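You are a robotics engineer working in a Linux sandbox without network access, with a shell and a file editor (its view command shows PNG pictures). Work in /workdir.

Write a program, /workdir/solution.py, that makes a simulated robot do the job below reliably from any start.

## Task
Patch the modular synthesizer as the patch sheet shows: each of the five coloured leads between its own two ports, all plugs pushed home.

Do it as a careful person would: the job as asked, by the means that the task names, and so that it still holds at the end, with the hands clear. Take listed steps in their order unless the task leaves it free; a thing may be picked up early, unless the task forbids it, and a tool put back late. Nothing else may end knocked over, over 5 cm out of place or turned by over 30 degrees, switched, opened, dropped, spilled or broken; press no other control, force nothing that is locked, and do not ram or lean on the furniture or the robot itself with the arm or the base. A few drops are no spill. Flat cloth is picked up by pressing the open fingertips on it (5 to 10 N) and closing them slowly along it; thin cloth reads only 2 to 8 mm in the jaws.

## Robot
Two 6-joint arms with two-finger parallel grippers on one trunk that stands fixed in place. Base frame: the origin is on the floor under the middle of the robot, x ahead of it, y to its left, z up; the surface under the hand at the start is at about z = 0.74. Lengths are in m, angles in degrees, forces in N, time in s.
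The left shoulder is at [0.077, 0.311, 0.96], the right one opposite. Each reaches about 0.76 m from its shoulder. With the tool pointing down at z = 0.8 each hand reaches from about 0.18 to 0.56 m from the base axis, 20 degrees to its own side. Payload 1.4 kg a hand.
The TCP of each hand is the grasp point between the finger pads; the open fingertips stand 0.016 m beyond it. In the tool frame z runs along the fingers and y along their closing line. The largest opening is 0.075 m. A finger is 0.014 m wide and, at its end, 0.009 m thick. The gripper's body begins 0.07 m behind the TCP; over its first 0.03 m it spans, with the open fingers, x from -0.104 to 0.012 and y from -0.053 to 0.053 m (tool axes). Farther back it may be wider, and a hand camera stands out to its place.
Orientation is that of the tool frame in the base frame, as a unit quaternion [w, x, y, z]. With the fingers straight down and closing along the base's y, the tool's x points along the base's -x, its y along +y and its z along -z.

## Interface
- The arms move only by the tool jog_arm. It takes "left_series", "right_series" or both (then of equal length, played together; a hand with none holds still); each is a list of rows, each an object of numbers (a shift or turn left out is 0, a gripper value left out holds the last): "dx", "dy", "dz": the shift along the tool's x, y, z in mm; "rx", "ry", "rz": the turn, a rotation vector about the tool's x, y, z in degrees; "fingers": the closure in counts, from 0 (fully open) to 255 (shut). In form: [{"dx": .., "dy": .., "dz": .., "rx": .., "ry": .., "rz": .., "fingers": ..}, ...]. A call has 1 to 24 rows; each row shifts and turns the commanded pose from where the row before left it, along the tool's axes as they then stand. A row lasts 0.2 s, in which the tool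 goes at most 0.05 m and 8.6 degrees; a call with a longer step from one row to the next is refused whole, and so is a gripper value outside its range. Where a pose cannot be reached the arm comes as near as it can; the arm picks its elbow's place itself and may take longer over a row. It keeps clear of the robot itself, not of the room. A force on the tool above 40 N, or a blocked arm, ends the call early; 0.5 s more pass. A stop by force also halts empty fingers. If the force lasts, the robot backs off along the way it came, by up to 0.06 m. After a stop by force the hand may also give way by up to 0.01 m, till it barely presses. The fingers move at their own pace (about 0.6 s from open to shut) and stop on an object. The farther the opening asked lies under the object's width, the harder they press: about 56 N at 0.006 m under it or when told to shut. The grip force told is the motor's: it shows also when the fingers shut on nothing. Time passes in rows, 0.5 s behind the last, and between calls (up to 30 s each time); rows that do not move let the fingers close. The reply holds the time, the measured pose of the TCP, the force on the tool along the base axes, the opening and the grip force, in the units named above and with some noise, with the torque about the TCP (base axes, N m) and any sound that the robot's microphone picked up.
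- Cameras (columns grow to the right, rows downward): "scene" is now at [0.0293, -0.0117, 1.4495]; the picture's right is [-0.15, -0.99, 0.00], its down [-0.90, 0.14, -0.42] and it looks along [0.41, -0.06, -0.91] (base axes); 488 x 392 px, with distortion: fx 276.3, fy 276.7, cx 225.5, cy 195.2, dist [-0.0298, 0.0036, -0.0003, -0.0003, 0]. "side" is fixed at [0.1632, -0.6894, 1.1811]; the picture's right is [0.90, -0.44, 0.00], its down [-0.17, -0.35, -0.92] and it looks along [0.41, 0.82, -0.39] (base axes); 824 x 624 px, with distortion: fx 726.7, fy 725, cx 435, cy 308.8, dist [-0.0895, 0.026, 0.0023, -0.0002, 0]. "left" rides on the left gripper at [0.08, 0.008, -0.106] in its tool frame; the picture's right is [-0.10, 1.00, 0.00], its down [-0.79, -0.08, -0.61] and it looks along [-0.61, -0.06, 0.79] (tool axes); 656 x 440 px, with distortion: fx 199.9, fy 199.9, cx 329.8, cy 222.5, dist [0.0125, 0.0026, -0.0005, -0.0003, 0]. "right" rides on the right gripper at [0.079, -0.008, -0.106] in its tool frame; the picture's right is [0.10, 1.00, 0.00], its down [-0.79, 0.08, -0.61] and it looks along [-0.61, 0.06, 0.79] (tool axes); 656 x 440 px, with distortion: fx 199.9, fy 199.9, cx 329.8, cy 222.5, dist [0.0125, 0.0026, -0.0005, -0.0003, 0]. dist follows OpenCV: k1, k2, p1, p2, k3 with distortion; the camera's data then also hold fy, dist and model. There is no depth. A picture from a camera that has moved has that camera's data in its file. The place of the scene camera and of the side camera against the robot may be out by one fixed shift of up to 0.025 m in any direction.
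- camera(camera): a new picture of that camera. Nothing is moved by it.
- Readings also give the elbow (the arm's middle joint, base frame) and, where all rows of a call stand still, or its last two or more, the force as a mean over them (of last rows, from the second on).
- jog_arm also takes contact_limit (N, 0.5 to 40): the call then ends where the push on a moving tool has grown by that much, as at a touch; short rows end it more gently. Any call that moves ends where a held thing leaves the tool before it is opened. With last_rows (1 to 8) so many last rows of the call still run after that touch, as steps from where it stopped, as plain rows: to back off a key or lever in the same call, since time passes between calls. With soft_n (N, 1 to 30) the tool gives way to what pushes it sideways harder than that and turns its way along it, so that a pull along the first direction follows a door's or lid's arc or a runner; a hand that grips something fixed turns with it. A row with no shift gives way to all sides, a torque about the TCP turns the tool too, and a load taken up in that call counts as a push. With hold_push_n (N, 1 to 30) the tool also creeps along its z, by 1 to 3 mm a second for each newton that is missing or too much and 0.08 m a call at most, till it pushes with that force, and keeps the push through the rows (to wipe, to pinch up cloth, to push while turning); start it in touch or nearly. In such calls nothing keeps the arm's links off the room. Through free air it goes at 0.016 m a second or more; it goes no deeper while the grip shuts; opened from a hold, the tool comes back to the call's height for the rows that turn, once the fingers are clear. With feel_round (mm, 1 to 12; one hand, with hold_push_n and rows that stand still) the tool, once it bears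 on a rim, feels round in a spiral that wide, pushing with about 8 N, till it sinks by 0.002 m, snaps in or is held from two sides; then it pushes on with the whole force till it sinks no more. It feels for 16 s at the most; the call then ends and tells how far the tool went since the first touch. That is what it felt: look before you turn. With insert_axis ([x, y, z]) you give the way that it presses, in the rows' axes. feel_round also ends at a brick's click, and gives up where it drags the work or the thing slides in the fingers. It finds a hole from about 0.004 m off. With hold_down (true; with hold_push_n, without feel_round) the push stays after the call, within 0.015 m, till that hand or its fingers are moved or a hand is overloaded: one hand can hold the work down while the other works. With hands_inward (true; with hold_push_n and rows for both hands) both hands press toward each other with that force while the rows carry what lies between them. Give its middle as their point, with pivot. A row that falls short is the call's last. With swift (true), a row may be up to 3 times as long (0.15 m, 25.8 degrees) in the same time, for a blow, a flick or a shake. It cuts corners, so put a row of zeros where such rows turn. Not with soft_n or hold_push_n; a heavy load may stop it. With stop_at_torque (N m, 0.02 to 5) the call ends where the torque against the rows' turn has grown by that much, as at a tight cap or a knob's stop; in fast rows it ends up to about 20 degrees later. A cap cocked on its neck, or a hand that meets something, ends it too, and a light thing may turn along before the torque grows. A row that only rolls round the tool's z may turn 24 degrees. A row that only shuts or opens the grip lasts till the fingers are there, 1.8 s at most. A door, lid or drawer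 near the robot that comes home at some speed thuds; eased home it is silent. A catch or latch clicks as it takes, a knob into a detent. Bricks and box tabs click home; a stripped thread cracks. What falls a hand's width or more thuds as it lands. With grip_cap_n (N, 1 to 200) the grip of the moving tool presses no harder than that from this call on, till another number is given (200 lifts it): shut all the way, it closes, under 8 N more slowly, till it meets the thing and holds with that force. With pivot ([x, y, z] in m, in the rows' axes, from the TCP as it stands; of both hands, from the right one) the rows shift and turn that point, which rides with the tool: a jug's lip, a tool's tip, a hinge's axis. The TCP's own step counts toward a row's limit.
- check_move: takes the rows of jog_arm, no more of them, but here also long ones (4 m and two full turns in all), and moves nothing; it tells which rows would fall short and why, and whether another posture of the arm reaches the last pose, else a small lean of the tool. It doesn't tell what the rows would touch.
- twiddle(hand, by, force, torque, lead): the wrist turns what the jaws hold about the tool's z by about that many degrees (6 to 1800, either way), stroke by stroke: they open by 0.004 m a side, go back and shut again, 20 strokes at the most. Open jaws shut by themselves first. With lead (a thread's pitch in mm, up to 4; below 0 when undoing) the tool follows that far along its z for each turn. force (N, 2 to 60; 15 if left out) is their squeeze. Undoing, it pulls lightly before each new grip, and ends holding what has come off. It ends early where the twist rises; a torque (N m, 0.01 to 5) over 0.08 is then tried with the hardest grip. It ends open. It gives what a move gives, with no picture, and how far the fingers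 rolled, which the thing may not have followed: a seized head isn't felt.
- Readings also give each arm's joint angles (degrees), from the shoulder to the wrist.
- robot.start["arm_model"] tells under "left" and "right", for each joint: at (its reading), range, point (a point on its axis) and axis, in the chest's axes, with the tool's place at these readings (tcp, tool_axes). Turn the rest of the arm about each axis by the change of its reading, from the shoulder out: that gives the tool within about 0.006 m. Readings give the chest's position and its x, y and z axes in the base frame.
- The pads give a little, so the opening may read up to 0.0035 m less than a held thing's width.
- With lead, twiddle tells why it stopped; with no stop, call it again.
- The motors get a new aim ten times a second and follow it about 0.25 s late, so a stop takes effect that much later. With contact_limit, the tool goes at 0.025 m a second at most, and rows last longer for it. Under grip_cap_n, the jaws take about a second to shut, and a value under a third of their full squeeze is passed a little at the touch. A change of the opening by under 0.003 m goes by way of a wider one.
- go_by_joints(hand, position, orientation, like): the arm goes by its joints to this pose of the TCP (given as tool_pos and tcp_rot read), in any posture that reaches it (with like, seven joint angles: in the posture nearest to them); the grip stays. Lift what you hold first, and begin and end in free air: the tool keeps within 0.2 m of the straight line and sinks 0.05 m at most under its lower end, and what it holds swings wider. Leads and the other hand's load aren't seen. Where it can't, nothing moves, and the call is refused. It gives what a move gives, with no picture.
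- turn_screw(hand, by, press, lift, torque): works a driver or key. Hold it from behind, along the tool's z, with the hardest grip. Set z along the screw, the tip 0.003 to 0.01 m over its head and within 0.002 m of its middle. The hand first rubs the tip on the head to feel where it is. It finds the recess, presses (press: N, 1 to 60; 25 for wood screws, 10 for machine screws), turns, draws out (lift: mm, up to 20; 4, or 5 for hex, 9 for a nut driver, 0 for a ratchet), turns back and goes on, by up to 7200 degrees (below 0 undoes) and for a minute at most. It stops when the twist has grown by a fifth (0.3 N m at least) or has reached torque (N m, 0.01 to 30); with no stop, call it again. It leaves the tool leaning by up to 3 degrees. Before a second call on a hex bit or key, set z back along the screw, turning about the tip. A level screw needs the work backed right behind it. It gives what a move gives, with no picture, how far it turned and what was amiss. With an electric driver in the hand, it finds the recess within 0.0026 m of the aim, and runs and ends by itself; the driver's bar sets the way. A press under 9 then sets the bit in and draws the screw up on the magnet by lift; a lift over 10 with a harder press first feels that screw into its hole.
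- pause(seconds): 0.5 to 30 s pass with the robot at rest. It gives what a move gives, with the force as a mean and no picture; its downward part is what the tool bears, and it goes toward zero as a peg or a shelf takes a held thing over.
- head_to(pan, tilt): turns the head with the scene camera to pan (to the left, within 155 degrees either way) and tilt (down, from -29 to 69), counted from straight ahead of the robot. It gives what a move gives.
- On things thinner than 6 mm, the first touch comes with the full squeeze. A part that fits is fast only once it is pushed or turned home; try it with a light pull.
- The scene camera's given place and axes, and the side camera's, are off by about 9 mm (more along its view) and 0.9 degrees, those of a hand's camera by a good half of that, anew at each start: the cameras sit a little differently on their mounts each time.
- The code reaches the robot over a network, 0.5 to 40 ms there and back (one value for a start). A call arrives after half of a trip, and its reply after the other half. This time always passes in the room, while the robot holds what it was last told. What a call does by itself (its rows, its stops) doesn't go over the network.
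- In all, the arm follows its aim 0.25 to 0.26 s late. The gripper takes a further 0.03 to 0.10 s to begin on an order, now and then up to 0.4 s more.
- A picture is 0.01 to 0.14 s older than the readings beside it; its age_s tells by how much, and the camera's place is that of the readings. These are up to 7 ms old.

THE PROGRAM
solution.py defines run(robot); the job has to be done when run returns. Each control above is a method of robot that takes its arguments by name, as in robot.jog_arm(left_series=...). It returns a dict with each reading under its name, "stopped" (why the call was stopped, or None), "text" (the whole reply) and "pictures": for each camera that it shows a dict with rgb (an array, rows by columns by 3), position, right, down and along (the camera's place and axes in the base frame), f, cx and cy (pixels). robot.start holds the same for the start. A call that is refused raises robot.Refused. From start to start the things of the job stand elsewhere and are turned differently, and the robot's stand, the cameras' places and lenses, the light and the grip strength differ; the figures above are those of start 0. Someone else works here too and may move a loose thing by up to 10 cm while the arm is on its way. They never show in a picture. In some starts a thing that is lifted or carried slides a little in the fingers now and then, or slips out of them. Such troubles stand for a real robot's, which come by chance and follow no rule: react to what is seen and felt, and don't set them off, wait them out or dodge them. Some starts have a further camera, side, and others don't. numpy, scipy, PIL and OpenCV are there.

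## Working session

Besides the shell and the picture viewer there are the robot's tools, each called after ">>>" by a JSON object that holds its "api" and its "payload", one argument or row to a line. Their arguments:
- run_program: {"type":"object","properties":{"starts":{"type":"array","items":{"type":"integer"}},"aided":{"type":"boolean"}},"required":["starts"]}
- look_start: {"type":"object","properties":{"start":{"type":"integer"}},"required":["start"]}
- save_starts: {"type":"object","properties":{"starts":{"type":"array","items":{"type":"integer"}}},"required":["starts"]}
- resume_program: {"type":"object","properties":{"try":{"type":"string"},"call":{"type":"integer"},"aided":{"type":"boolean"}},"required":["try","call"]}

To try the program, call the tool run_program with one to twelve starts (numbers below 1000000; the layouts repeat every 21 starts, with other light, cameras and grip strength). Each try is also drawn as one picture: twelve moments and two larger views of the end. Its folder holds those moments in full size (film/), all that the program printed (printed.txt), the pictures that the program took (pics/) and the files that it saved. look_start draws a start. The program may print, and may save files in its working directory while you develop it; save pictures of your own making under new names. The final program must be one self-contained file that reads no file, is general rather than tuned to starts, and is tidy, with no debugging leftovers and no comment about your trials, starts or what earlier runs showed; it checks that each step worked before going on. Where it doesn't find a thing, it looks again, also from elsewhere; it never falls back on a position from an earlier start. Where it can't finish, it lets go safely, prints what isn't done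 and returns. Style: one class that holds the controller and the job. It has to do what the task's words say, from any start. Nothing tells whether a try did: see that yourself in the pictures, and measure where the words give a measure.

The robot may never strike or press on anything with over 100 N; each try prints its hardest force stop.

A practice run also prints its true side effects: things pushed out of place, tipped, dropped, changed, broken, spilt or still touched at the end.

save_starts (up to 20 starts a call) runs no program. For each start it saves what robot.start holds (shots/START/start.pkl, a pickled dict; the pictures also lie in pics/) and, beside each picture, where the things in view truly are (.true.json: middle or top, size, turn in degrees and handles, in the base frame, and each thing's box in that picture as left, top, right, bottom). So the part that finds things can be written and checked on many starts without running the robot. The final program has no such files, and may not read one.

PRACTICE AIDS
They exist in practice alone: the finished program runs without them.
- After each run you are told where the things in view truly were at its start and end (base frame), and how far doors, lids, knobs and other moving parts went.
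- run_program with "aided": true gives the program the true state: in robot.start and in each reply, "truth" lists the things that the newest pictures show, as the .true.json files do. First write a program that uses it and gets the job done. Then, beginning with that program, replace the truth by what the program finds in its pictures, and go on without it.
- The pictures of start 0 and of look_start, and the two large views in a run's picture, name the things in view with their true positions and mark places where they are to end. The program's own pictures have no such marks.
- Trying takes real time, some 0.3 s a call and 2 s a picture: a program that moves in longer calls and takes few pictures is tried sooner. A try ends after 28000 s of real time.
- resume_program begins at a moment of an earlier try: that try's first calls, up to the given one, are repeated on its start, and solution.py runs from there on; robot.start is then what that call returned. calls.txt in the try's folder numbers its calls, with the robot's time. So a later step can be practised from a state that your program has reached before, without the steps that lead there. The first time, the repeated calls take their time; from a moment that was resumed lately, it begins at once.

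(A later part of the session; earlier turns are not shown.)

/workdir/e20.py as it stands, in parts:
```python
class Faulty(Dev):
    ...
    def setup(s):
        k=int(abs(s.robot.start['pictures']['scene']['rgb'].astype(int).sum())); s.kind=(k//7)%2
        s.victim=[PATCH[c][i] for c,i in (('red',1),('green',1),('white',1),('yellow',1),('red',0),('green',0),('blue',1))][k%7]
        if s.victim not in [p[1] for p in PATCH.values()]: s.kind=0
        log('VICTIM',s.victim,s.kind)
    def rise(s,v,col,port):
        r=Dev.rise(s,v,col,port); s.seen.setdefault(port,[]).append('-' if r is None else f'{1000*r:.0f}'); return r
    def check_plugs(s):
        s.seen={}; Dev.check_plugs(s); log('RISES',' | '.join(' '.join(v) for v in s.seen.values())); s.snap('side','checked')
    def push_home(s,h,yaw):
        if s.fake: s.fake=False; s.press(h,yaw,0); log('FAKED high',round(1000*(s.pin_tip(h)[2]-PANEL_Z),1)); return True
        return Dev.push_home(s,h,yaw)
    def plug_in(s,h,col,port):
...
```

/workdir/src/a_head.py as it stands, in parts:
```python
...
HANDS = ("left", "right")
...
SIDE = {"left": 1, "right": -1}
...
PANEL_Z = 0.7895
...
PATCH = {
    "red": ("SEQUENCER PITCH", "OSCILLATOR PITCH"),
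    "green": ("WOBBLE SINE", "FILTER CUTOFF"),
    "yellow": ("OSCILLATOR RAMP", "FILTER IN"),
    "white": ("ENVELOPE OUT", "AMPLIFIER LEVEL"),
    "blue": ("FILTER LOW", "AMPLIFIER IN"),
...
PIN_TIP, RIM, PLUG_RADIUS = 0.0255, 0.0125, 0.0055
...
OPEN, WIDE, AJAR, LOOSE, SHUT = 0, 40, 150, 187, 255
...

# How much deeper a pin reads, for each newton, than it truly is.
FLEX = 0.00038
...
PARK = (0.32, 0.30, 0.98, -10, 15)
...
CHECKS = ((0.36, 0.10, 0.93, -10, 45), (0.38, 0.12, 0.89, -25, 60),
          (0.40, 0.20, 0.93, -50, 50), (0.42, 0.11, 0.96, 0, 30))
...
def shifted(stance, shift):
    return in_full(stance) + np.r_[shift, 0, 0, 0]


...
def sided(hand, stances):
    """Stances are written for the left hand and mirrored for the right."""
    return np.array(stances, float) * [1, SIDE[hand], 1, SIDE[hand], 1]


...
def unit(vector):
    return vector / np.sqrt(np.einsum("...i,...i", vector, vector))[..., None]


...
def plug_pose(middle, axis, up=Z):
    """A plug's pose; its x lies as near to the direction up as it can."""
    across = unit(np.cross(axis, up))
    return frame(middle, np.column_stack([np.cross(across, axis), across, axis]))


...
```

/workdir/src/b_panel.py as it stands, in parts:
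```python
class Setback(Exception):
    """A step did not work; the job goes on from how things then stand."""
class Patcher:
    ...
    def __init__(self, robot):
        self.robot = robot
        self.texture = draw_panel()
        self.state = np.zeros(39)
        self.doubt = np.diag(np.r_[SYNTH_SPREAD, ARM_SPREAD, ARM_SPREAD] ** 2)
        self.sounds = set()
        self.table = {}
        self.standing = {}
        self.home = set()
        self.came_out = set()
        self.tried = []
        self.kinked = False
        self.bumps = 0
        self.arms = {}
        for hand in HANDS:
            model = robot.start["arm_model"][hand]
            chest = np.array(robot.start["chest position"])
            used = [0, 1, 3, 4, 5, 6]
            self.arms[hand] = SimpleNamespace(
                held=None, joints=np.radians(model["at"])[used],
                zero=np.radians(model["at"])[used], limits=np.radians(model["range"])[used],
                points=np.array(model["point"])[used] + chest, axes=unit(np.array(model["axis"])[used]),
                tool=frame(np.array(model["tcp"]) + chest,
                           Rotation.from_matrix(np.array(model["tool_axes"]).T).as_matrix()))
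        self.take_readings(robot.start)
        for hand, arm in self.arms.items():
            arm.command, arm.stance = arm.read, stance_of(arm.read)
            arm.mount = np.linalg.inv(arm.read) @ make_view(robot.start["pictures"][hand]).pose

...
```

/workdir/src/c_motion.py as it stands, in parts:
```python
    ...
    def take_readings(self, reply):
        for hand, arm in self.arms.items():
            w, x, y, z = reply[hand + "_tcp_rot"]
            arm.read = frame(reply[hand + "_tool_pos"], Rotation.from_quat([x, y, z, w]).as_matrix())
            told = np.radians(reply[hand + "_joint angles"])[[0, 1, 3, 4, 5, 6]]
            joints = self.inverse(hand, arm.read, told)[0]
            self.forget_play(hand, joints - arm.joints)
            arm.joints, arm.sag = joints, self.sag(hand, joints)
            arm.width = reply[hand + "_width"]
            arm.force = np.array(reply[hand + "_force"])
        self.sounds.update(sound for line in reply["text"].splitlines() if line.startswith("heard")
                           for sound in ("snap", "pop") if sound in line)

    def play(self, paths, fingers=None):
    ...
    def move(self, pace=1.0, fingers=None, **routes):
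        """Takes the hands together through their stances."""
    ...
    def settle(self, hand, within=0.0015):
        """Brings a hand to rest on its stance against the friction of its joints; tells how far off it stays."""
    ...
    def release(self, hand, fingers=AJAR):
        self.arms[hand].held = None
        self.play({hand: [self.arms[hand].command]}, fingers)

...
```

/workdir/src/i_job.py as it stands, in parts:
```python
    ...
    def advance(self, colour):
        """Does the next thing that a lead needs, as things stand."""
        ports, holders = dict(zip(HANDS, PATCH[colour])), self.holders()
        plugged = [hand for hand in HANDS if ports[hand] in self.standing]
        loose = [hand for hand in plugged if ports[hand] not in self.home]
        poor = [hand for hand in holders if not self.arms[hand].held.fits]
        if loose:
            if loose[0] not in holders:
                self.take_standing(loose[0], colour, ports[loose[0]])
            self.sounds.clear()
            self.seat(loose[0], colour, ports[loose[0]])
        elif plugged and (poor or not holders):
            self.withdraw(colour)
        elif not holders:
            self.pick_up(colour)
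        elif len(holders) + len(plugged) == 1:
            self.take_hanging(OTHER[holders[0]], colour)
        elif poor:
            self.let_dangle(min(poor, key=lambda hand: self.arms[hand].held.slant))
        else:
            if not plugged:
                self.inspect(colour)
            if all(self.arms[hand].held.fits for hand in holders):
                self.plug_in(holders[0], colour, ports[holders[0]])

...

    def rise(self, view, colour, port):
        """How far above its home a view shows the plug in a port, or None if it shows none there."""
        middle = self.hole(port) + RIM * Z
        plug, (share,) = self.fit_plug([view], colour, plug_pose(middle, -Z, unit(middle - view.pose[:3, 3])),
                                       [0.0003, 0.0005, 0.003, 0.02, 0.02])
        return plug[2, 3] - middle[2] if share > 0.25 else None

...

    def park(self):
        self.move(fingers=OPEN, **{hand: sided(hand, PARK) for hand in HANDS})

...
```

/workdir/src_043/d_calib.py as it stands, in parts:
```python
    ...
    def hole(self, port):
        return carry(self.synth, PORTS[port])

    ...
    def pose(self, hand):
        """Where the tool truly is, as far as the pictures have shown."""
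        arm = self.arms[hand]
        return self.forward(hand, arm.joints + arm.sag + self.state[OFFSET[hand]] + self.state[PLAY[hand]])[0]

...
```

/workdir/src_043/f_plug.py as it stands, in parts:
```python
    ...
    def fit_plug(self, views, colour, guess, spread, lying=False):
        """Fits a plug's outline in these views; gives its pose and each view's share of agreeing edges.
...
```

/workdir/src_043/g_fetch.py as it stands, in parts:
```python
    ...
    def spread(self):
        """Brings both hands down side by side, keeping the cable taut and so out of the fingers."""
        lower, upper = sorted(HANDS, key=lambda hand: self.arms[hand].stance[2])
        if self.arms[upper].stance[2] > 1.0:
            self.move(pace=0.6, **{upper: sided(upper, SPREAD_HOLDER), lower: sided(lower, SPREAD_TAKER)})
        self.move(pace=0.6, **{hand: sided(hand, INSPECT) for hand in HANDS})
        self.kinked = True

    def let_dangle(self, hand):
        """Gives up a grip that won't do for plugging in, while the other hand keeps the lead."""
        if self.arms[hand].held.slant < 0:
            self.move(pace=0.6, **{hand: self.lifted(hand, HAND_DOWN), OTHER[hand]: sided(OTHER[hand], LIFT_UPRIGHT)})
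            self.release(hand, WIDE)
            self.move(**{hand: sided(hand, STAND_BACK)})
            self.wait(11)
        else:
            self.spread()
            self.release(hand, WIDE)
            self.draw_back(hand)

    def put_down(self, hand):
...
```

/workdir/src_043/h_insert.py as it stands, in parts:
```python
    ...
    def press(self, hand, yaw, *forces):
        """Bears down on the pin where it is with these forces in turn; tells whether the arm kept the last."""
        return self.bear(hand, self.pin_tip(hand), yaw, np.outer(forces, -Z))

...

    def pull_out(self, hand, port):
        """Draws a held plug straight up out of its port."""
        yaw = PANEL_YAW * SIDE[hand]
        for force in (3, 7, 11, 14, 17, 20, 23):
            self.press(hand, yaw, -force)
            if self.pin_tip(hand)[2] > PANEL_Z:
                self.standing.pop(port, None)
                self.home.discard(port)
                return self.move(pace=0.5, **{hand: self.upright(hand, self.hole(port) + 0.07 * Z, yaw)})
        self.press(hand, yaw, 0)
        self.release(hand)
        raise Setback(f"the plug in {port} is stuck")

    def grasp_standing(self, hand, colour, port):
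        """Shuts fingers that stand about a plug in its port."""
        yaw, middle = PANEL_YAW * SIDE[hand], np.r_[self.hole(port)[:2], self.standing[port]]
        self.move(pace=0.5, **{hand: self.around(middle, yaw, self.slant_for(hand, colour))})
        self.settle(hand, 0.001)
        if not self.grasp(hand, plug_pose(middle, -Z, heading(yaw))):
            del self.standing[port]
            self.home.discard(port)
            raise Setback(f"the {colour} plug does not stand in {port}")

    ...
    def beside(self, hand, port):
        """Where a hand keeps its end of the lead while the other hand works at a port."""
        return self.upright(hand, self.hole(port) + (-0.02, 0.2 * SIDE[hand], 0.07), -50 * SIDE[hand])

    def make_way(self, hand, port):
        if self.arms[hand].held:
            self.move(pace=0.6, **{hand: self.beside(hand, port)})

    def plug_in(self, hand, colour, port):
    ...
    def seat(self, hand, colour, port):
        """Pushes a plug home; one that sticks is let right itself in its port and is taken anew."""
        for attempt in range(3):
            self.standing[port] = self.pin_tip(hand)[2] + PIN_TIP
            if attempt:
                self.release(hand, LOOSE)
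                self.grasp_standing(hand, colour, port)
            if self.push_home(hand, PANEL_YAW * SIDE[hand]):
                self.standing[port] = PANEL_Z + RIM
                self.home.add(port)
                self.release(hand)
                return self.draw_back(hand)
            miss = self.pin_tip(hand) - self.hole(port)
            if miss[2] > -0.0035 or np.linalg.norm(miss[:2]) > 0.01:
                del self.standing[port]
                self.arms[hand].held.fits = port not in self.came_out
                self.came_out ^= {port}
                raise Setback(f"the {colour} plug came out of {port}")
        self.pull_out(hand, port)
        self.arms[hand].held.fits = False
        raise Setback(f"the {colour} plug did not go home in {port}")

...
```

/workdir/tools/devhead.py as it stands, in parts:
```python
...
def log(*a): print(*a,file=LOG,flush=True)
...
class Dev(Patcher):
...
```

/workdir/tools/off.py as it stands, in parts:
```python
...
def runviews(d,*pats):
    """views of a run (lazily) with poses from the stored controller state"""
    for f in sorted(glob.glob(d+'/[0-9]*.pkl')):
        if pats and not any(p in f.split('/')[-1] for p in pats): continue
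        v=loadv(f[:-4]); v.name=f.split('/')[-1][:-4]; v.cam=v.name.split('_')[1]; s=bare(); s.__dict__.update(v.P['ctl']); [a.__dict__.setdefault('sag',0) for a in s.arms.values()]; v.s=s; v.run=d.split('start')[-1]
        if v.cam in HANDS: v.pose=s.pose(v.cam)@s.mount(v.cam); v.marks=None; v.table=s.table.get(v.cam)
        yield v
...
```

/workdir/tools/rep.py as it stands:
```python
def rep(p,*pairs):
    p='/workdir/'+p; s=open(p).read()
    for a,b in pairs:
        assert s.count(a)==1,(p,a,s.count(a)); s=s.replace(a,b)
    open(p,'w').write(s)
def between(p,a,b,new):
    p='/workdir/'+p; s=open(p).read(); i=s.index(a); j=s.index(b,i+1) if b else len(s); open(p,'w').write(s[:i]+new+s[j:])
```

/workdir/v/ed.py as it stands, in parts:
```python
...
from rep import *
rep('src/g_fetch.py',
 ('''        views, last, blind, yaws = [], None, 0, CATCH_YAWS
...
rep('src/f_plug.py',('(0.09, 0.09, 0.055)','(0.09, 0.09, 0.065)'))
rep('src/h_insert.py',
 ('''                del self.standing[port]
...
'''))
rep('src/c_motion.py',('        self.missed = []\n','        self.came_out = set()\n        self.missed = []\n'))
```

```bash
cd /workdir; grep -n "sounds" src/*.py; python - <<'EOF'
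exec(open('tools/rep.py').read())
rep('src/a_head.py',('''# How much deeper a pin reads''','''# How hard a plug is pushed at the first, second and third try.
PUSHES = (20, 23, 26)
# Heights above its home at which a plug is looked for in its port.
RISES = np.array([0, 0.005, 0.01])
# How much deeper a pin reads'''))
rep('src/b_panel.py',('self.sounds = set()','self.snapped = False'))
rep('src/c_motion.py',('''        self.sounds.update(sound for line in reply["text"].splitlines() if line.startswith("heard")
                           for sound in ("snap", "pop") if sound in line)
''','''        self.snapped |= any(line.startswith("heard") and "snap" in line for line in reply["text"].splitlines())
'''))
rep('src/g_fetch.py',('''            self.spread()
            self.release(hand, WIDE)
''','''            self.spread()
            self.move(pace=0.6, **{each: shifted(arm.stance, -0.06 * Z) for each, arm in self.arms.items()})
            self.release(hand, WIDE)
'''))
between('src/h_insert.py','    def push_home','    def pull_out','''    def push_home(self, hand, yaw, most):
        """Presses harder and harder, then eases off; tells whether the plug was heard to snap in."""
        if not self.snapped:
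            self.press(hand, yaw, *np.linspace(11, most, 5))
        self.press(hand, yaw, 4)
        self.press(hand, yaw, 0)
        return self.snapped

''')
rep('src/h_insert.py',('''        self.settle(hand, 0.001)
''','''        if self.settle(hand, 0.001) > 0.008:
            raise Setback(f"the {hand} hand did not get to the {colour} plug in {port}")
'''),('''        if self.arms[hand].held:
            self.move(pace=0.6, **{hand: self.beside(hand, port)})
''','''        self.move(pace=0.6, **{hand: self.beside(hand, port) if self.arms[hand].held else sided(hand, PARK)})
'''),('            self.sounds.clear()\n','            self.snapped = False\n'),
('for attempt in range(3):','for attempt, most in enumerate(PUSHES):'),('PANEL_YAW * SIDE[hand]):\n                self.standing','PANEL_YAW * SIDE[hand], most):\n                self.standing'))
rep('src/i_job.py',('            self.sounds.clear()\n','            self.snapped = False\n'))
between('src/i_job.py','    def rise','    def park','''    def sight_plug(self, view, colour, port):
        """How well a view shows a plug in this port, for each of the heights at which it may stand.

        A white plug's foot hardly shows against the panel, so it takes more to make it count as standing high.
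        """
        scores = []
        for rise in RISES:
            middle = self.hole(port) + (RIM + rise) * Z
            guess = plug_pose(middle, -Z, unit(middle - view.pose[:3, 3]))
            _, (share,) = self.fit_plug([view], colour, guess, [0.0003, 0.0005 + rise / 10, 0.001, 0.02 + 4 * rise, 0.02])
            scores.append(share - (rise > 0) * (0.12 if colour == "white" else 0.05))
        return scores

    def check_plugs(self):
        """Looks along the panel, from more places if in doubt, and strikes off plugs that are missing or stand high."""
        plugs, scores = [(colour, port) for colour in PATCH for port in PATCH[colour]], []
        for stance in CHECKS:
            self.move(fingers=OPEN, **{hand: sided(hand, stance) for hand in HANDS})
            scores += [[self.sight_plug(view, *plug) for plug in plugs] for view in map(self.look, HANDS) if view.marks]
            if len(scores) > 2:
                present, rises = np.max(scores, axis=(0, 2)) > 0.27, RISES[np.mean(scores, axis=0).argmax(axis=1)]
                if present.all() and not rises.any():
                    return
        if len(scores) < 4:
            raise Setback("the panel shows too poorly for the plugs to be checked by sight")
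        for (_, port), there, rise in zip(plugs, present, rises):
            if not there:
                self.home.discard(port)
                self.standing.pop(port, None)
            elif rise:
                self.home.discard(port)
                self.standing[port] = PANEL_Z + RIM + rise

''')
rep('e20.py',('''s.kind=(k//7)%2
        s.victim=[PATCH[c][i] for c,i in (('red',1),('green',1),('white',1),('yellow',1),('red',0),('green',0),('blue',1))][k%7]
        if s.victim not in [p[1] for p in PATCH.values()]: s.kind=0
''','''c,i,s.kind=(('white',1,1),('white',1,0),('white',0,0),('yellow',1,0),('red',1,0),('green',1,0),('blue',0,0),('white',1,1))[k%8]; s.victim=PATCH[c][i]
'''),('''    def rise(s,v,col,port):
        r=Dev.rise(s,v,col,port); s.seen.setdefault(port,[]).append('-' if r is None else f'{1000*r:.0f}'); return r
''','''    def sight_plug(s,v,col,port):
        r=Dev.sight_plug(s,v,col,port); s.seen.setdefault(port,[]).append(r); return r
'''),("' | '.join(' '.join(v) for v in s.seen.values())","len(s.seen['FILTER IN']),' | '.join(f'{100*np.max(v):.0f} {100*(np.mean(v,0)[1:].max()-np.mean(v,0)[0]):.0f}' for v in s.seen.values())"),
('def push_home(s,h,yaw):','def push_home(s,h,yaw,most):'),('return Dev.push_home(s,h,yaw)','r=Dev.push_home(s,h,yaw,most); log("push",h,most,r); return r'))
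EOF
sh mk.sh e20.py; awk 'length>120' src/*.py
```

```text
src/b_panel.py:15:        self.sounds = set()
src/c_motion.py:47:        self.sounds.update(sound for line in reply["text"].splitlines() if line.startswith("heard")
src/h_insert.py:65:            if "snap" in self.sounds or not self.press(hand, yaw, *forces):
src/h_insert.py:69:        return "snap" in self.sounds
src/h_insert.py:125:            self.sounds.clear()
src/i_job.py:13:            self.sounds.clear()
            _, (share,) = self.fit_plug([view], colour, guess, [0.0003, 0.0005 + rise / 10, 0.001, 0.02 + 4 * rise, 0.02])
```

```bash
cd /workdir; python - <<'EOF'
exec(open('tools/rep.py').read())
rep('src/i_job.py',('''            _, (share,) = self.fit_plug([view], colour, guess, [0.0003, 0.0005 + rise / 10, 0.001, 0.02 + 4 * rise, 0.02])
''','''            spread = [0.0003, 0.0005 + rise / 10, 0.001, 0.02 + 4 * rise, 0.02]
            _, (share,) = self.fit_plug([view], colour, guess, spread)
'''))
EOF
sh mk.sh e20.py; awk 'length>120' src/*.py
cat > /tmp/t.py <<'EOF'
exec(open('/workdir/tools/off.py').read())
for d,ns in (('044_start174',('102_','103_','104_','105_')),('044_start179',('092_','093_','094_','095_'))):
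    plugs=[(c,p) for c in PATCH for p in PATCH[c]]
    scores=[[v.s.sight_plug(v,*p) for p in plugs] for v in runviews('/workdir/runs/'+d,*ns)]
    print(np.max(scores, axis=(0, 2)).round(2), RISES[np.mean(scores, axis=0).argmax(axis=1)])
EOF
timeout 200 python /tmp/t.py
```

```text
[0.71 0.71 0.45 0.65 0.63 0.71 0.54 0.42 0.63 0.67] [0.    0.    0.005 0.    0.    0.    0.    0.    0.    0.   ]
[0.71 0.72 0.66 0.71 0.64 0.63 0.58 0.39 0.7  0.75] [0.01 0.   0.   0.   0.   0.   0.   0.   0.   0.  ]
```

>>> {"api": "run_program", "payload": {
  "starts": [181,182,183,184,185,186,187,188,189,191],
  "aided": true
}}

```text
start 181: the program ran to its end; ended at 643 s after 439 calls; force stops 0; side effects: none; picture: runs/045_start181/film.png
truly, at the start (base frame, m): red synth lead middle [0.334, -0.188, 0.743]; red plug middle [0.428, -0.163, 0.746], turned -88.0 degrees; red plug middle [0.43, -0.205, 0.746], turned -88.0 degrees; yellow synth lead middle [0.438, 0.114, 0.743]; yellow plug middle [0.532, 0.139, 0.746], turned -88.0 degrees; yellow plug middle [0.534, 0.097, 0.746], turned -88.0 degrees; green synth lead middle [0.314, -0.285, 0.743]; green plug middle [0.411, -0.27, 0.746], turned -94.0 degrees; green plug middle [0.409, -0.312, 0.746], turned -94.0 degrees; blue synth lead middle [0.3, -0.046, 0.743]; blue plug middle [0.392, -0.012, 0.746], turned -82.0 degrees; blue plug middle [0.398, -0.053, 0.746], turned -82.0 degrees; white synth lead middle [0.323, -0.112, 0.743]; white plug middle [0.418, -0.086, 0.746], turned -87.0 degrees; white plug middle [0.42, -0.128, 0.746], turned -87.0 degrees; low block middle [0.305, 0.295, 0.755], turned -86.0 degrees
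truly, at the end (base frame, m): red synth lead middle [0.586, -0.004, 0.822]; red plug middle [0.544, 0.022, 0.802], turned 149.0 degrees; red plug middle [0.547, -0.026, 0.802], turned 105.0 degrees; yellow synth lead middle [0.526, -0.097, 0.829]; yellow plug middle [0.503, -0.029, 0.802], turned 60.0 degrees; yellow plug middle [0.507, -0.124, 0.802], turned 31.0 degrees; green synth lead middle [0.591, -0.1, 0.824]; green plug middle [0.549, -0.074, 0.802], turned 149.0 degrees; green plug middle [0.551, -0.122, 0.802], turned 98.0 degrees; blue synth lead middle [0.53, -0.238, 0.843]; blue plug middle [0.51, -0.172, 0.802], turned 145.0 degrees; blue plug middle [0.514, -0.269, 0.802], turned 80.0 degrees; white synth lead middle [0.57, -0.237, 0.825]; white plug middle [0.512, -0.22, 0.807], turned 143.0 degrees; white plug middle [0.559, -0.266, 0.802], turned 100.0 degrees; short block middle [0.385, 0.295, 0.767], turned -97.0 degrees
truly, parts that move: brown mailer left inner wall turns from 90 (shut) to 0 (open) degrees: -0 at the start, -0 to -0 on the way, -0 at the end
All five leads are patched.
10 642.8

start 182: the program ran to its end; ended at 879 s after 633 calls; force stops 0; side effects: none; picture: runs/045_start182/film.png
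truly, at the start (base frame, m): red synth lead middle [0.299, -0.079, 0.744]; red plug middle [0.387, -0.081, 0.746], turned -109.0 degrees; red plug middle [0.395, -0.119, 0.746], turned -104.0 degrees; yellow synth lead middle [0.352, 0.184, 0.743]; yellow plug middle [0.444, 0.215, 0.746], turned -84.0 degrees; yellow plug middle [0.449, 0.174, 0.746], turned -84.0 degrees; green synth lead middle [0.278, -0.193, 0.743]; green plug middle [0.369, -0.158, 0.746], turned -81.0 degrees; green plug middle [0.376, -0.199, 0.746], turned -81.0 degrees; blue synth lead middle [0.254, 0.029, 0.743]; blue plug middle [0.352, 0.036, 0.746], turned -98.0 degrees; blue plug middle [0.345, -0.01, 0.746], turned -102.0 degrees; white synth lead middle [0.315, -0.024, 0.744]; white plug middle [0.416, 0.003, 0.746], turned -85.0 degrees; white plug middle [0.405, -0.035, 0.746], turned -81.0 degrees; low block middle [0.305, 0.318, 0.755], turned -94.0 degrees
truly, at the end (base frame, m): red synth lead middle [0.588, 0.076, 0.826]; red plug middle [0.542, 0.102, 0.802], turned 149.0 degrees; red plug middle [0.544, 0.054, 0.802], turned 68.0 degrees; yellow synth lead middle [0.536, 0.017, 0.879]; yellow plug middle [0.506, -0.044, 0.802], turned 125.0 degrees; yellow plug middle [0.5, 0.052, 0.802], turned 101.0 degrees; green synth lead middle [0.591, -0.019, 0.822]; green plug middle [0.547, 0.006, 0.802], turned 144.0 degrees; green plug middle [0.55, -0.042, 0.802], turned 79.0 degrees; blue synth lead middle [0.557, -0.142, 0.863]; blue plug middle [0.509, -0.092, 0.802], turned 166.0 degrees; blue plug middle [0.514, -0.188, 0.802], turned -57.0 degrees; white synth lead middle [0.578, -0.141, 0.858]; white plug middle [0.511, -0.14, 0.802], turned -166.0 degrees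; white plug middle [0.558, -0.186, 0.802], turned -61.0 degrees; short block middle [0.385, 0.318, 0.767], turned -86.0 degrees
truly, parts that move: brown mailer left inner wall turns from 90 (shut) to 0 (open) degrees: -0 at the start, -0 to -0 on the way, -0 at the end
All five leads are patched.
10 878.7

start 183: the program ran to its end; ended at 657 s after 444 calls; force stops 0; side effects: none; picture: runs/045_start183/film.png
truly, at the start (base frame, m): red synth lead middle [0.304, -0.126, 0.76]; red plug middle [0.387, -0.083, 0.748], turned -153.0 degrees; red plug middle [0.399, -0.122, 0.746], turned -87.0 degrees; yellow synth lead middle [0.287, 0.127, 0.743]; yellow plug middle [0.368, 0.181, 0.746], turned -69.0 degrees; yellow plug middle [0.383, 0.142, 0.746], turned -69.0 degrees; green synth lead middle [0.234, -0.13, 0.742]; green plug middle [0.33, -0.107, 0.746], turned -88.0 degrees; green plug middle [0.33, -0.149, 0.746], turned -90.0 degrees; blue synth lead middle [0.285, 0.038, 0.743]; blue plug middle [0.369, 0.088, 0.746], turned -71.0 degrees; blue plug middle [0.383, 0.049, 0.746], turned -71.0 degrees; white synth lead middle [0.33, -0.031, 0.743]; white plug middle [0.421, 0.003, 0.746], turned -81.0 degrees; white plug middle [0.428, -0.037, 0.746], turned -81.0 degrees; low block middle [0.305, 0.318, 0.755], turned -94.0 degrees
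truly, at the end (base frame, m): red synth lead middle [0.59, 0.134, 0.85]; red plug middle [0.54, 0.149, 0.802], turned -122.0 degrees; red plug middle [0.54, 0.101, 0.802], turned 19.0 degrees; yellow synth lead middle [0.524, 0.027, 0.841]; yellow plug middle [0.496, 0.101, 0.802], turned 84.0 degrees; yellow plug middle [0.497, 0.005, 0.802], turned 26.0 degrees; green synth lead middle [0.586, 0.031, 0.875]; green plug middle [0.541, 0.005, 0.802], turned 119.0 degrees; green plug middle [0.54, 0.053, 0.802], turned 148.0 degrees; blue synth lead middle [0.509, -0.106, 0.833]; blue plug middle [0.497, -0.043, 0.802], turned 80.0 degrees; blue plug middle [0.498, -0.14, 0.802], turned 33.0 degrees; white synth lead middle [0.55, -0.121, 0.832]; white plug middle [0.497, -0.091, 0.802], turned 74.0 degrees; white plug middle [0.54, -0.14, 0.81], turned 33.0 degrees; short block middle [0.385, 0.318, 0.767], turned -86.0 degrees
truly, parts that move: brown mailer left inner wall turns from 90 (shut) to 0 (open) degrees: -0 at the start, -0 to -0 on the way, -0 at the end
All five leads are patched.
10 656.5

start 184: the program ran to its end; ended at 689 s after 465 calls; force stops 0; side effects: none; picture: runs/045_start184/film.png
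truly, at the start (base frame, m): red synth lead middle [0.32, -0.117, 0.743]; red plug middle [0.408, -0.077, 0.746], turned -78.0 degrees; red plug middle [0.417, -0.118, 0.746], turned -78.0 degrees; yellow synth lead middle [0.301, 0.229, 0.743]; yellow plug middle [0.398, 0.216, 0.746], turned -110.0 degrees; yellow plug middle [0.384, 0.176, 0.746], turned -110.0 degrees; green synth lead middle [0.425, -0.264, 0.743]; green plug middle [0.515, -0.224, 0.746], turned -79.0 degrees; green plug middle [0.523, -0.265, 0.746], turned -79.0 degrees; blue synth lead middle [0.306, 0.053, 0.744]; blue plug middle [0.385, 0.108, 0.746], turned -66.0 degrees; blue plug middle [0.397, 0.087, 0.746], turned -60.0 degrees; white synth lead middle [0.293, 0.012, 0.744]; white plug middle [0.388, 0.005, 0.746], turned -108.0 degrees; white plug middle [0.381, -0.035, 0.746], turned -107.0 degrees; brown mailer left front ear middle [0.304, -0.468, 0.741], turned to -0.0 degrees (shut 90.0, open 0.0)
truly, at the end (base frame, m): red synth lead middle [0.579, 0.121, 0.879]; red plug middle [0.539, 0.094, 0.802], turned 120.0 degrees; red plug middle [0.537, 0.142, 0.802], turned 147.0 degrees; yellow synth lead middle [0.524, 0.05, 0.888]; yellow plug middle [0.5, -0.004, 0.802], turned 30.0 degrees; yellow plug middle [0.495, 0.092, 0.802], turned 85.0 degrees; green synth lead middle [0.582, 0.017, 0.823]; green plug middle [0.541, 0.046, 0.802], turned 144.0 degrees; green plug middle [0.544, -0.002, 0.802], turned 100.0 degrees; blue synth lead middle [0.521, -0.117, 0.833]; blue plug middle [0.502, -0.052, 0.802], turned 60.0 degrees; blue plug middle [0.507, -0.148, 0.802], turned 33.0 degrees; white synth lead middle [0.565, -0.118, 0.823]; white plug middle [0.504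, -0.1, 0.802], turned 146.0 degrees; white plug middle [0.55, -0.146, 0.802], turned 100.0 degrees; short block middle [0.385, 0.318, 0.767], turned -86.0 degrees
truly, parts that move: brown mailer left front ear turns from 90 (shut) to 0 (open) degrees: -0 at the start, -0 to -0 on the way, -0 at the end; brown mailer left inner wall turns from 90 (shut) to 0 (open) degrees: -0 at the start, -0 to -0 on the way, -0 at the end
All five leads are patched.
10 689.0

start 185: the program ran to its end; ended at 955 s after 677 calls; force stops 1, the hardest at 40 N; side effects: none; picture: runs/045_start185/film.png
truly, at the start (base frame, m): red synth lead middle [0.304, -0.127, 0.743]; red plug middle [0.384, -0.071, 0.746], turned -68.0 degrees; red plug middle [0.4, -0.11, 0.746], turned -68.0 degrees; yellow synth lead middle [0.447, 0.268, 0.743]; yellow plug middle [0.545, 0.247, 0.746], turned -126.0 degrees; yellow plug middle [0.521, 0.213, 0.746], turned -126.0 degrees; green synth lead middle [0.388, -0.223, 0.743]; green plug middle [0.483, -0.247, 0.746], turned -117.0 degrees; green plug middle [0.464, -0.284, 0.746], turned -117.0 degrees; blue synth lead middle [0.296, 0.074, 0.744]; blue plug middle [0.396, 0.093, 0.746], turned -89.0 degrees; blue plug middle [0.387, 0.043, 0.746], turned -96.0 degrees; white synth lead middle [0.278, 0.041, 0.743]; white plug middle [0.363, 0.017, 0.746], turned -124.0 degrees; white plug middle [0.366, -0.013, 0.746], turned -112.0 degrees; low block middle [0.305, 0.318, 0.755], turned -94.0 degrees
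truly, at the end (base frame, m): red synth lead middle [0.579, 0.111, 0.823]; red plug middle [0.541, 0.138, 0.802], turned 151.0 degrees; red plug middle [0.541, 0.09, 0.802], turned 109.0 degrees; yellow synth lead middle [0.547, 0.045, 0.85]; yellow plug middle [0.498, -0.007, 0.802], turned 163.0 degrees; yellow plug middle [0.497, 0.089, 0.802], turned -30.0 degrees; green synth lead middle [0.583, 0.014, 0.823]; green plug middle [0.542, 0.042, 0.802], turned 148.0 degrees; green plug middle [0.542, -0.006, 0.802], turned 97.0 degrees; blue synth lead middle [0.544, -0.094, 0.84]; blue plug middle [0.498, -0.055, 0.802], turned -122.0 degrees; blue plug middle [0.499, -0.151, 0.802], turned 63.0 degrees; white synth lead middle [0.559, -0.108, 0.825]; white plug middle [0.499, -0.103, 0.802], turned 151.0 degrees; white plug middle [0.543, -0.15, 0.802], turned 76.0 degrees; short block middle [0.385, 0.318, 0.767], turned -86.0 degrees
truly, parts that move: brown mailer left inner wall turns from 90 (shut) to 0 (open) degrees: -0 at the start, -0 to -0 on the way, -0 at the end
Setback: something lies under the fingers beside the yellow plug.
Setback: the dangling blue plug was not caught.
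Setback: something lies under the fingers beside the blue plug.
Setback: an arm was stopped on its way.
All five leads are patched.
10 954.6

start 186: the program ran to its end; ended at 1290 s after 1035 calls; force stops 0; side effects: none; picture: runs/045_start186/film.png
truly, at the start (base frame, m): red synth lead middle [0.319, -0.106, 0.744]; red plug middle [0.41, -0.072, 0.746], turned -81.0 degrees; red plug middle [0.416, -0.113, 0.746], turned -84.0 degrees; yellow synth lead middle [0.32, 0.139, 0.743]; yellow plug middle [0.408, 0.181, 0.746], turned -77.0 degrees; yellow plug middle [0.417, 0.14, 0.746], turned -77.0 degrees; green synth lead middle [0.306, -0.158, 0.744]; green plug middle [0.403, -0.166, 0.746], turned -108.0 degrees; green plug middle [0.393, -0.205, 0.746], turned -107.0 degrees; blue synth lead middle [0.314, 0.03, 0.744]; blue plug middle [0.399, 0.087, 0.746], turned -66.0 degrees; blue plug middle [0.403, 0.052, 0.746], turned -60.0 degrees; white synth lead middle [0.295, -0.027, 0.744]; white plug middle [0.386, -0.005, 0.746], turned -91.0 degrees; white plug middle [0.395, -0.038, 0.746], turned -86.0 degrees; short block middle [0.385, 0.318, 0.767], turned -86.0 degrees
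truly, at the end (base frame, m): red synth lead middle [0.579, 0.095, 0.822]; red plug middle [0.537, 0.121, 0.802], turned 146.0 degrees; red plug middle [0.537, 0.073, 0.802], turned 84.0 degrees; yellow synth lead middle [0.485, 0.003, 0.823]; yellow plug middle [0.493, 0.073, 0.802], turned 54.0 degrees; yellow plug middle [0.494, -0.023, 0.802], turned 157.0 degrees; green synth lead middle [0.589, 0.01, 0.851]; green plug middle [0.538, 0.026, 0.802], turned -120.0 degrees; green plug middle [0.538, -0.023, 0.802], turned 14.0 degrees; blue synth lead middle [0.517, -0.126, 0.832]; blue plug middle [0.494, -0.071, 0.802], turned 81.0 degrees; blue plug middle [0.495, -0.167, 0.802], turned 33.0 degrees; white synth lead middle [0.539, -0.174, 0.803]; white plug middle [0.495, -0.119, 0.802], turned 143.0 degrees; white plug middle [0.488, -0.26, 0.749], turned -9.0 degrees; short block middle [0.385, 0.318, 0.767], turned -86.0 degrees
truly, parts that move: brown mailer left inner wall turns from 90 (shut) to 0 (open) degrees: -0 at the start, -0 to -0 on the way, -0 at the end
Setback: the yellow plug did not find FILTER IN.
Setback: the yellow plug did not go home in FILTER IN.
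Setback: the yellow plug did not go home in FILTER IN.
All five leads are patched.
10 1289.7

start 187: the program ran to its end; ended at 922 s after 704 calls; force stops 0; side effects: none; picture: runs/045_start187/film.png
truly, at the start (base frame, m): red synth lead middle [0.306, -0.167, 0.744]; red plug middle [0.396, -0.17, 0.746], turned -107.0 degrees; red plug middle [0.4, -0.208, 0.746], turned -104.0 degrees; yellow synth lead middle [0.333, 0.054, 0.743]; yellow plug middle [0.427, 0.078, 0.746], turned -88.0 degrees; yellow plug middle [0.429, 0.036, 0.746], turned -88.0 degrees; green synth lead middle [0.432, -0.356, 0.743]; green plug middle [0.524, -0.322, 0.746], turned -82.0 degrees; green plug middle [0.53, -0.364, 0.746], turned -82.0 degrees; blue synth lead middle [0.345, -0.05, 0.743]; blue plug middle [0.434, -0.011, 0.746], turned -78.0 degrees; blue plug middle [0.443, -0.052, 0.746], turned -79.0 degrees; white synth lead middle [0.323, -0.115, 0.744]; white plug middle [0.425, -0.092, 0.746], turned -87.0 degrees; white plug middle [0.412, -0.133, 0.746], turned -86.0 degrees; low block middle [0.305, 0.295, 0.755], turned -86.0 degrees
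truly, at the end (base frame, m): red synth lead middle [0.598, 0.017, 0.822]; red plug middle [0.558, 0.044, 0.802], turned 151.0 degrees; red plug middle [0.558, -0.004, 0.802], turned 99.0 degrees; yellow synth lead middle [0.542, -0.063, 0.83]; yellow plug middle [0.514, -0.005, 0.802], turned 61.0 degrees; yellow plug middle [0.515, -0.101, 0.802], turned 32.0 degrees; green synth lead middle [0.599, -0.081, 0.823]; green plug middle [0.559, -0.052, 0.802], turned 149.0 degrees; green plug middle [0.559, -0.1, 0.802], turned 99.0 degrees; blue synth lead middle [0.554, -0.195, 0.879]; blue plug middle [0.515, -0.244, 0.802], turned 120.0 degrees; blue plug middle [0.515, -0.148, 0.802], turned 149.0 degrees; white synth lead middle [0.553, -0.259, 0.799]; white plug middle [0.515, -0.197, 0.802], turned 150.0 degrees; white plug middle [0.52, -0.352, 0.746], turned 13.0 degrees; short block middle [0.385, 0.295, 0.767], turned -97.0 degrees
truly, parts that move: brown mailer left inner wall turns from 90 (shut) to 0 (open) degrees: -0 at the start, -0 to -0 on the way, -0 at the end
Setback: the left hand did not get to the yellow plug in OSCILLATOR RAMP.
Setback: the yellow plug does not stand in OSCILLATOR RAMP.
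All five leads are patched.
10 921.6

start 188: the program ran to its end; ended at 1360 s after 1140 calls; force stops 0; side effects: none; picture: runs/045_start188/film.png
truly, at the start (base frame, m): red synth lead middle [0.304, 0.029, 0.743]; red plug middle [0.397, 0.034, 0.746], turned -100.0 degrees; red plug middle [0.398, -0.004, 0.746], turned -101.0 degrees; yellow synth lead middle [0.341, 0.252, 0.743]; yellow plug middle [0.429, 0.294, 0.746], turned -77.0 degrees; yellow plug middle [0.438, 0.253, 0.746], turned -77.0 degrees; green synth lead middle [0.445, -0.129, 0.743]; green plug middle [0.542, -0.141, 0.746], turned -109.0 degrees; green plug middle [0.528, -0.18, 0.746], turned -109.0 degrees; blue synth lead middle [0.293, 0.191, 0.743]; blue plug middle [0.387, 0.217, 0.746], turned -87.0 degrees; blue plug middle [0.39, 0.175, 0.746], turned -87.0 degrees; white synth lead middle [0.29, 0.094, 0.743]; white plug middle [0.387, 0.116, 0.746], turned -87.0 degrees; white plug middle [0.384, 0.088, 0.746], turned -81.0 degrees; short block middle [0.385, 0.418, 0.767], turned -86.0 degrees
truly, at the end (base frame, m): red synth lead middle [0.573, 0.215, 0.825]; red plug middle [0.557, 0.269, 0.802], turned 60.0 degrees; red plug middle [0.557, 0.221, 0.802], turned 29.0 degrees; yellow synth lead middle [0.547, 0.176, 0.883]; yellow plug middle [0.512, 0.126, 0.802], turned 32.0 degrees; yellow plug middle [0.513, 0.222, 0.802], turned 58.0 degrees; green synth lead middle [0.587, 0.136, 0.824]; green plug middle [0.556, 0.173, 0.802], turned 143.0 degrees; green plug middle [0.556, 0.125, 0.802], turned 117.0 degrees; blue synth lead middle [0.535, 0.008, 0.841]; blue plug middle [0.511, 0.078, 0.802], turned 89.0 degrees; blue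 plug middle [0.51, -0.018, 0.802], turned 32.0 degrees; white synth lead middle [0.516, -0.026, 0.814]; white plug middle [0.511, 0.029, 0.802], turned 47.0 degrees; white plug middle [0.554, -0.019, 0.802], turned 134.0 degrees; brown mailer left front ear middle [0.304, -0.368, 0.741], turned to -0.0 degrees (shut 90.0, open 0.0)
truly, parts that move: brown mailer left inner wall turns from 90 (shut) to 0 (open) degrees: -0 at the start, -0 to -0 on the way, -0 at the end; brown mailer left wall top turns from 90 (shut) to 0 (open) degrees: -0 at the start, -0 to -0 on the way, -0 at the end; brown mailer left front ear turns from 90 (shut) to 0 (open) degrees: -0 at the start, -0 to -0 on the way, -0 at the end
Setback: the red plug did not find SEQUENCER PITCH.
Setback: the white plug did not go home in AMPLIFIER LEVEL.
Setback: the white plug did not find AMPLIFIER LEVEL.
All five leads are patched.
10 1360.0

start 189: the program ran to its end; ended at 897 s after 715 calls; force stops 0; side effects: none; picture: runs/045_start189/film.png
truly, at the start (base frame, m): red synth lead middle [0.291, -0.078, 0.744]; red plug middle [0.389, -0.08, 0.746], turned -101.0 degrees; red plug middle [0.374, -0.133, 0.746], turned -112.0 degrees; yellow synth lead middle [0.287, 0.204, 0.743]; yellow plug middle [0.384, 0.219, 0.746], turned -94.0 degrees; yellow plug middle [0.381, 0.177, 0.746], turned -94.0 degrees; green synth lead middle [0.431, -0.277, 0.743]; green plug middle [0.517, -0.23, 0.746], turned -74.0 degrees; green plug middle [0.529, -0.27, 0.746], turned -74.0 degrees; blue synth lead middle [0.294, 0.107, 0.743]; blue plug middle [0.391, 0.108, 0.746], turned -101.0 degrees; blue plug middle [0.383, 0.067, 0.746], turned -101.0 degrees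; white synth lead middle [0.316, -0.049, 0.743]; white plug middle [0.39, 0.016, 0.746], turned -62.0 degrees; white plug middle [0.411, -0.021, 0.746], turned -61.0 degrees; short block middle [0.385, 0.318, 0.767], turned -86.0 degrees
truly, at the end (base frame, m): red synth lead middle [0.518, 0.144, 0.818]; red plug middle [0.548, 0.166, 0.802], turned 73.0 degrees; red plug middle [0.547, 0.118, 0.802], turned 79.0 degrees; yellow synth lead middle [0.526, 0.076, 0.889]; yellow plug middle [0.5, 0.023, 0.802], turned 30.0 degrees; yellow plug middle [0.503, 0.119, 0.802], turned 78.0 degrees; green synth lead middle [0.584, 0.04, 0.823]; green plug middle [0.546, 0.07, 0.802], turned 146.0 degrees; green plug middle [0.545, 0.022, 0.802], turned 102.0 degrees; blue synth lead middle [0.506, -0.089, 0.829]; blue plug middle [0.499, -0.025, 0.801], turned 56.0 degrees; blue plug middle [0.497, -0.121, 0.803], turned 53.0 degrees; white synth lead middle [0.542, -0.135, 0.8]; white plug middle [0.498, -0.073, 0.802], turned 150.0 degrees; white plug middle [0.508, -0.232, 0.746], turned 7.0 degrees; short block middle [0.385, 0.318, 0.767], turned -86.0 degrees
truly, parts that move: brown mailer left inner wall turns from 90 (shut) to 0 (open) degrees: -0 at the start, -0 to -0 on the way, -0 at the end
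Setback: the red plug did not find SEQUENCER PITCH.
All five leads are patched.
10 897.0

start 191: the program ran to its end; ended at 619 s after 416 calls; force stops 0; side effects: none; picture: runs/045_start191/film.png
truly, at the start (base frame, m): red synth lead middle [0.302, -0.151, 0.743]; red plug middle [0.373, -0.084, 0.746], turned -59.0 degrees; red plug middle [0.394, -0.12, 0.746], turned -60.0 degrees; yellow synth lead middle [0.276, 0.211, 0.743]; yellow plug middle [0.372, 0.197, 0.746], turned -110.0 degrees; yellow plug middle [0.357, 0.158, 0.746], turned -110.0 degrees; green synth lead middle [0.297, -0.218, 0.744]; green plug middle [0.394, -0.208, 0.746], turned -95.0 degrees; green plug middle [0.391, -0.245, 0.746], turned -96.0 degrees; blue synth lead middle [0.284, 0.065, 0.743]; blue plug middle [0.38, 0.083, 0.746], turned -91.0 degrees; blue plug middle [0.379, 0.041, 0.746], turned -91.0 degrees; white synth lead middle [0.306, -0.021, 0.743]; white plug middle [0.401, 0.003, 0.746], turned -88.0 degrees; white plug middle [0.402, -0.039, 0.746], turned -88.0 degrees; low block middle [0.305, 0.318, 0.755], turned -94.0 degrees
truly, at the end (base frame, m): red synth lead middle [0.577, 0.07, 0.823]; red plug middle [0.537, 0.095, 0.802], turned 152.0 degrees; red plug middle [0.54, 0.047, 0.802], turned 108.0 degrees; yellow synth lead middle [0.53, 0.0, 0.886]; yellow plug middle [0.502, -0.052, 0.802], turned 32.0 degrees; yellow plug middle [0.496, 0.044, 0.802], turned 66.0 degrees; green synth lead middle [0.58, -0.034, 0.822]; green plug middle [0.543, -0.001, 0.802], turned 147.0 degrees; green plug middle [0.546, -0.049, 0.802], turned 120.0 degrees; blue synth lead middle [0.522, -0.165, 0.829]; blue plug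 middle [0.505, -0.1, 0.802], turned 60.0 degrees; blue plug middle [0.511, -0.196, 0.802], turned 32.0 degrees; white synth lead middle [0.543, -0.213, 0.797]; white plug middle [0.508, -0.148, 0.802], turned 149.0 degrees; white plug middle [0.503, -0.308, 0.746], turned 10.0 degrees; low block middle [0.305, 0.318, 0.755], turned -94.0 degrees
truly, parts that move: brown mailer left inner wall turns from 90 (shut) to 0 (open) degrees: -0 at the start, -0 to -0 on the way, -0 at the end
All five leads are patched.
10 618.9
```

```bash
cd /workdir; for d in runs/045_start*; do echo "# ${d:5}"; grep -h "VICTIM\|FAKED\|RISES\|SETBACK\|laid\|STOP\|thud\|^push.*False\|^push.* 2[36]" $d/log.txt | sed 's/SETBACK/SB/; s/the //g; s/ plug//' | cut -c1-110 | tr '\n' ';'; echo; done; cat runs/045_*/log.txt | grep "^push" | sort | uniq -c; for r in 042 044 045; do echo $r $(cat runs/${r}_*/log.txt | grep "^hole" | awk '{print $4}' | sort -n | uniq -c | awk '{printf "%s:%s ",$2,$1}'); done
```

```text
# 045_start181
VICTIM ENVELOPE OUT 0;FAKED high -8.7;RISES 4 69 -14 | 75 -19 | 52 -15 | 39 -8 | 63 -10 | 56 -18 | 48 -4 | 62 -17 | 64 -15 | 67 -17;
# 045_start182
VICTIM OSCILLATOR PITCH 0;FAKED high -4.9;RISES 8 72 -16 | 71 34 | 63 -15 | 65 -18 | 70 -13 | 64 -14 | 63 -14 | 44 -9 | 67 -14 | 66 -22;laid yellow;RISES 4 74 -16 | 77 -24 | 58 -21 | 63 -22 | 65 -17 | 68 -18 | 50 -10 | 40 -7 | 68 -19 | 67 -21;
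# 045_start183
VICTIM AMPLIFIER LEVEL 0;FAKED high -6.1;RISES 4 67 -18 | 74 -21 | 59 -19 | 48 -16 | 62 -17 | 69 -14 | 60 -16 | 39 -7 | 62 -20 | 73 -19;
# 045_start184
VICTIM FILTER LOW 0;FAKED high -7.1;RISES 8 69 -17 | 72 -20 | 63 -18 | 69 -22 | 71 -14 | 67 -18 | 64 -15 | 52 -6 | 66 19 | 74 -16;RISES 4 68 -15 | 67 -19 | 64 -23 | 72 -21 | 69 -13 | 67 -20 | 55 -14 | 48 -9 | 67 -20 | 73 -21;
# 045_start185
VICTIM FILTER LOW 0;SB 192 something lies under fingers beside yellow;push left 20 False;push left 23 True;push right 20 False;push right 23 True;push right 20 False;push right 23 True;SB 490 dangling blue was not caught;SB 517 something lies under fingers beside blue;  STOP 544 stopped in row 12 (right hand): force on tool passed its limit at 40 N (readings are from after sto;SB 544 an arm was stopped on its way;FAKED high -4.4;push right 20 False;push right 23 True;RISES 8 68 -15 | 70 -15 | 61 -17 | 66 -22 | 61 -11 | 71 -22 | 51 -16 | 46 -15 | 60 26 | 64 -18;RISES 4 75 -13 | 69 -22 | 56 -19 | 65 -24 | 63 -12 | 65 -16 | 48 -9 | 37 -11 | 64 -17 | 67 -24;
# 045_start186
VICTIM AMPLIFIER LEVEL 1;SB 491 yellow did not find FILTER IN;push left 20 False;push left 23 True;push right 20 False;push right 23 False;push right 26 False;SB 599 yellow did not go home in FILTER IN;push right 20 False;push right 23 False;push right 26 False;SB 704 yellow did not go home in FILTER IN;push right 20 False;push right 23 True;FAKED out;RISES 4 69 -20 | 67 -16 | 59 -18 | 68 -16 | 65 -16 | 66 -12 | 59 -17 | 30 -4 | 63 -17 | 69 -18;
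# 045_start187
VICTIM AMPLIFIER LEVEL 1;push left 20 False;SB 443 left hand did not get to yellow in OSCILLATOR RAMP;SB 462 yellow does not stand in OSCILLATOR RAMP;FAKED out;RISES 4 77 -18 | 73 -17 | 52 -15 | 66 -21 | 64 -16 | 68 -22 | 60 -19 | 44 -8 | 68 -20 | 72 -16;
# 045_start188
VICTIM ENVELOPE OUT 0;SB 312 red did not find SEQUENCER PITCH;FAKED high -7.3;push right 20 False;push right 23 False;push right 26 False;SB 674 white did not go home in AMPLIFIER LEVEL;SB 963 white did not find AMPLIFIER LEVEL;RISES 4 56 -18 | 73 -18 | 57 -20 | 54 -12 | 62 -18 | 63 -16 | 47 -11 | 53 -13 | 61 -13 | 69 -19;
# 045_start189
VICTIM AMPLIFIER LEVEL 1;SB 294 red did not find SEQUENCER PITCH;FAKED out;RISES 4 71 -12 | 67 -18 | 62 -20 | 65 -21 | 66 -13 | 70 -14 | 56 -20 | 30 -6 | 68 -16 | 64 -13;
# 045_start191
VICTIM AMPLIFIER LEVEL 1;push right 20 False;push right 23 True;FAKED out;RISES 4 73 -16 | 78 -18 | 63 -21 | 64 -20 | 64 -15 | 70 -19 | 52 -16 | 37 -4 | 67 -14 | 67 -26;
      3 push left 20 False
     52 push left 20 True
      2 push left 23 True
      8 push right 20 False
     41 push right 20 True
      3 push right 23 False
      5 push right 23 True
      3 push right 26 False
042 1:59 2:13 3:6 4:1 8:1
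044 1:102 2:19 3:5 4:2 5:9 6:1 7:1 8:2 9:1
045 1:78 2:12 3:8 4:3 6:2 8:3 9:1 12:13
```

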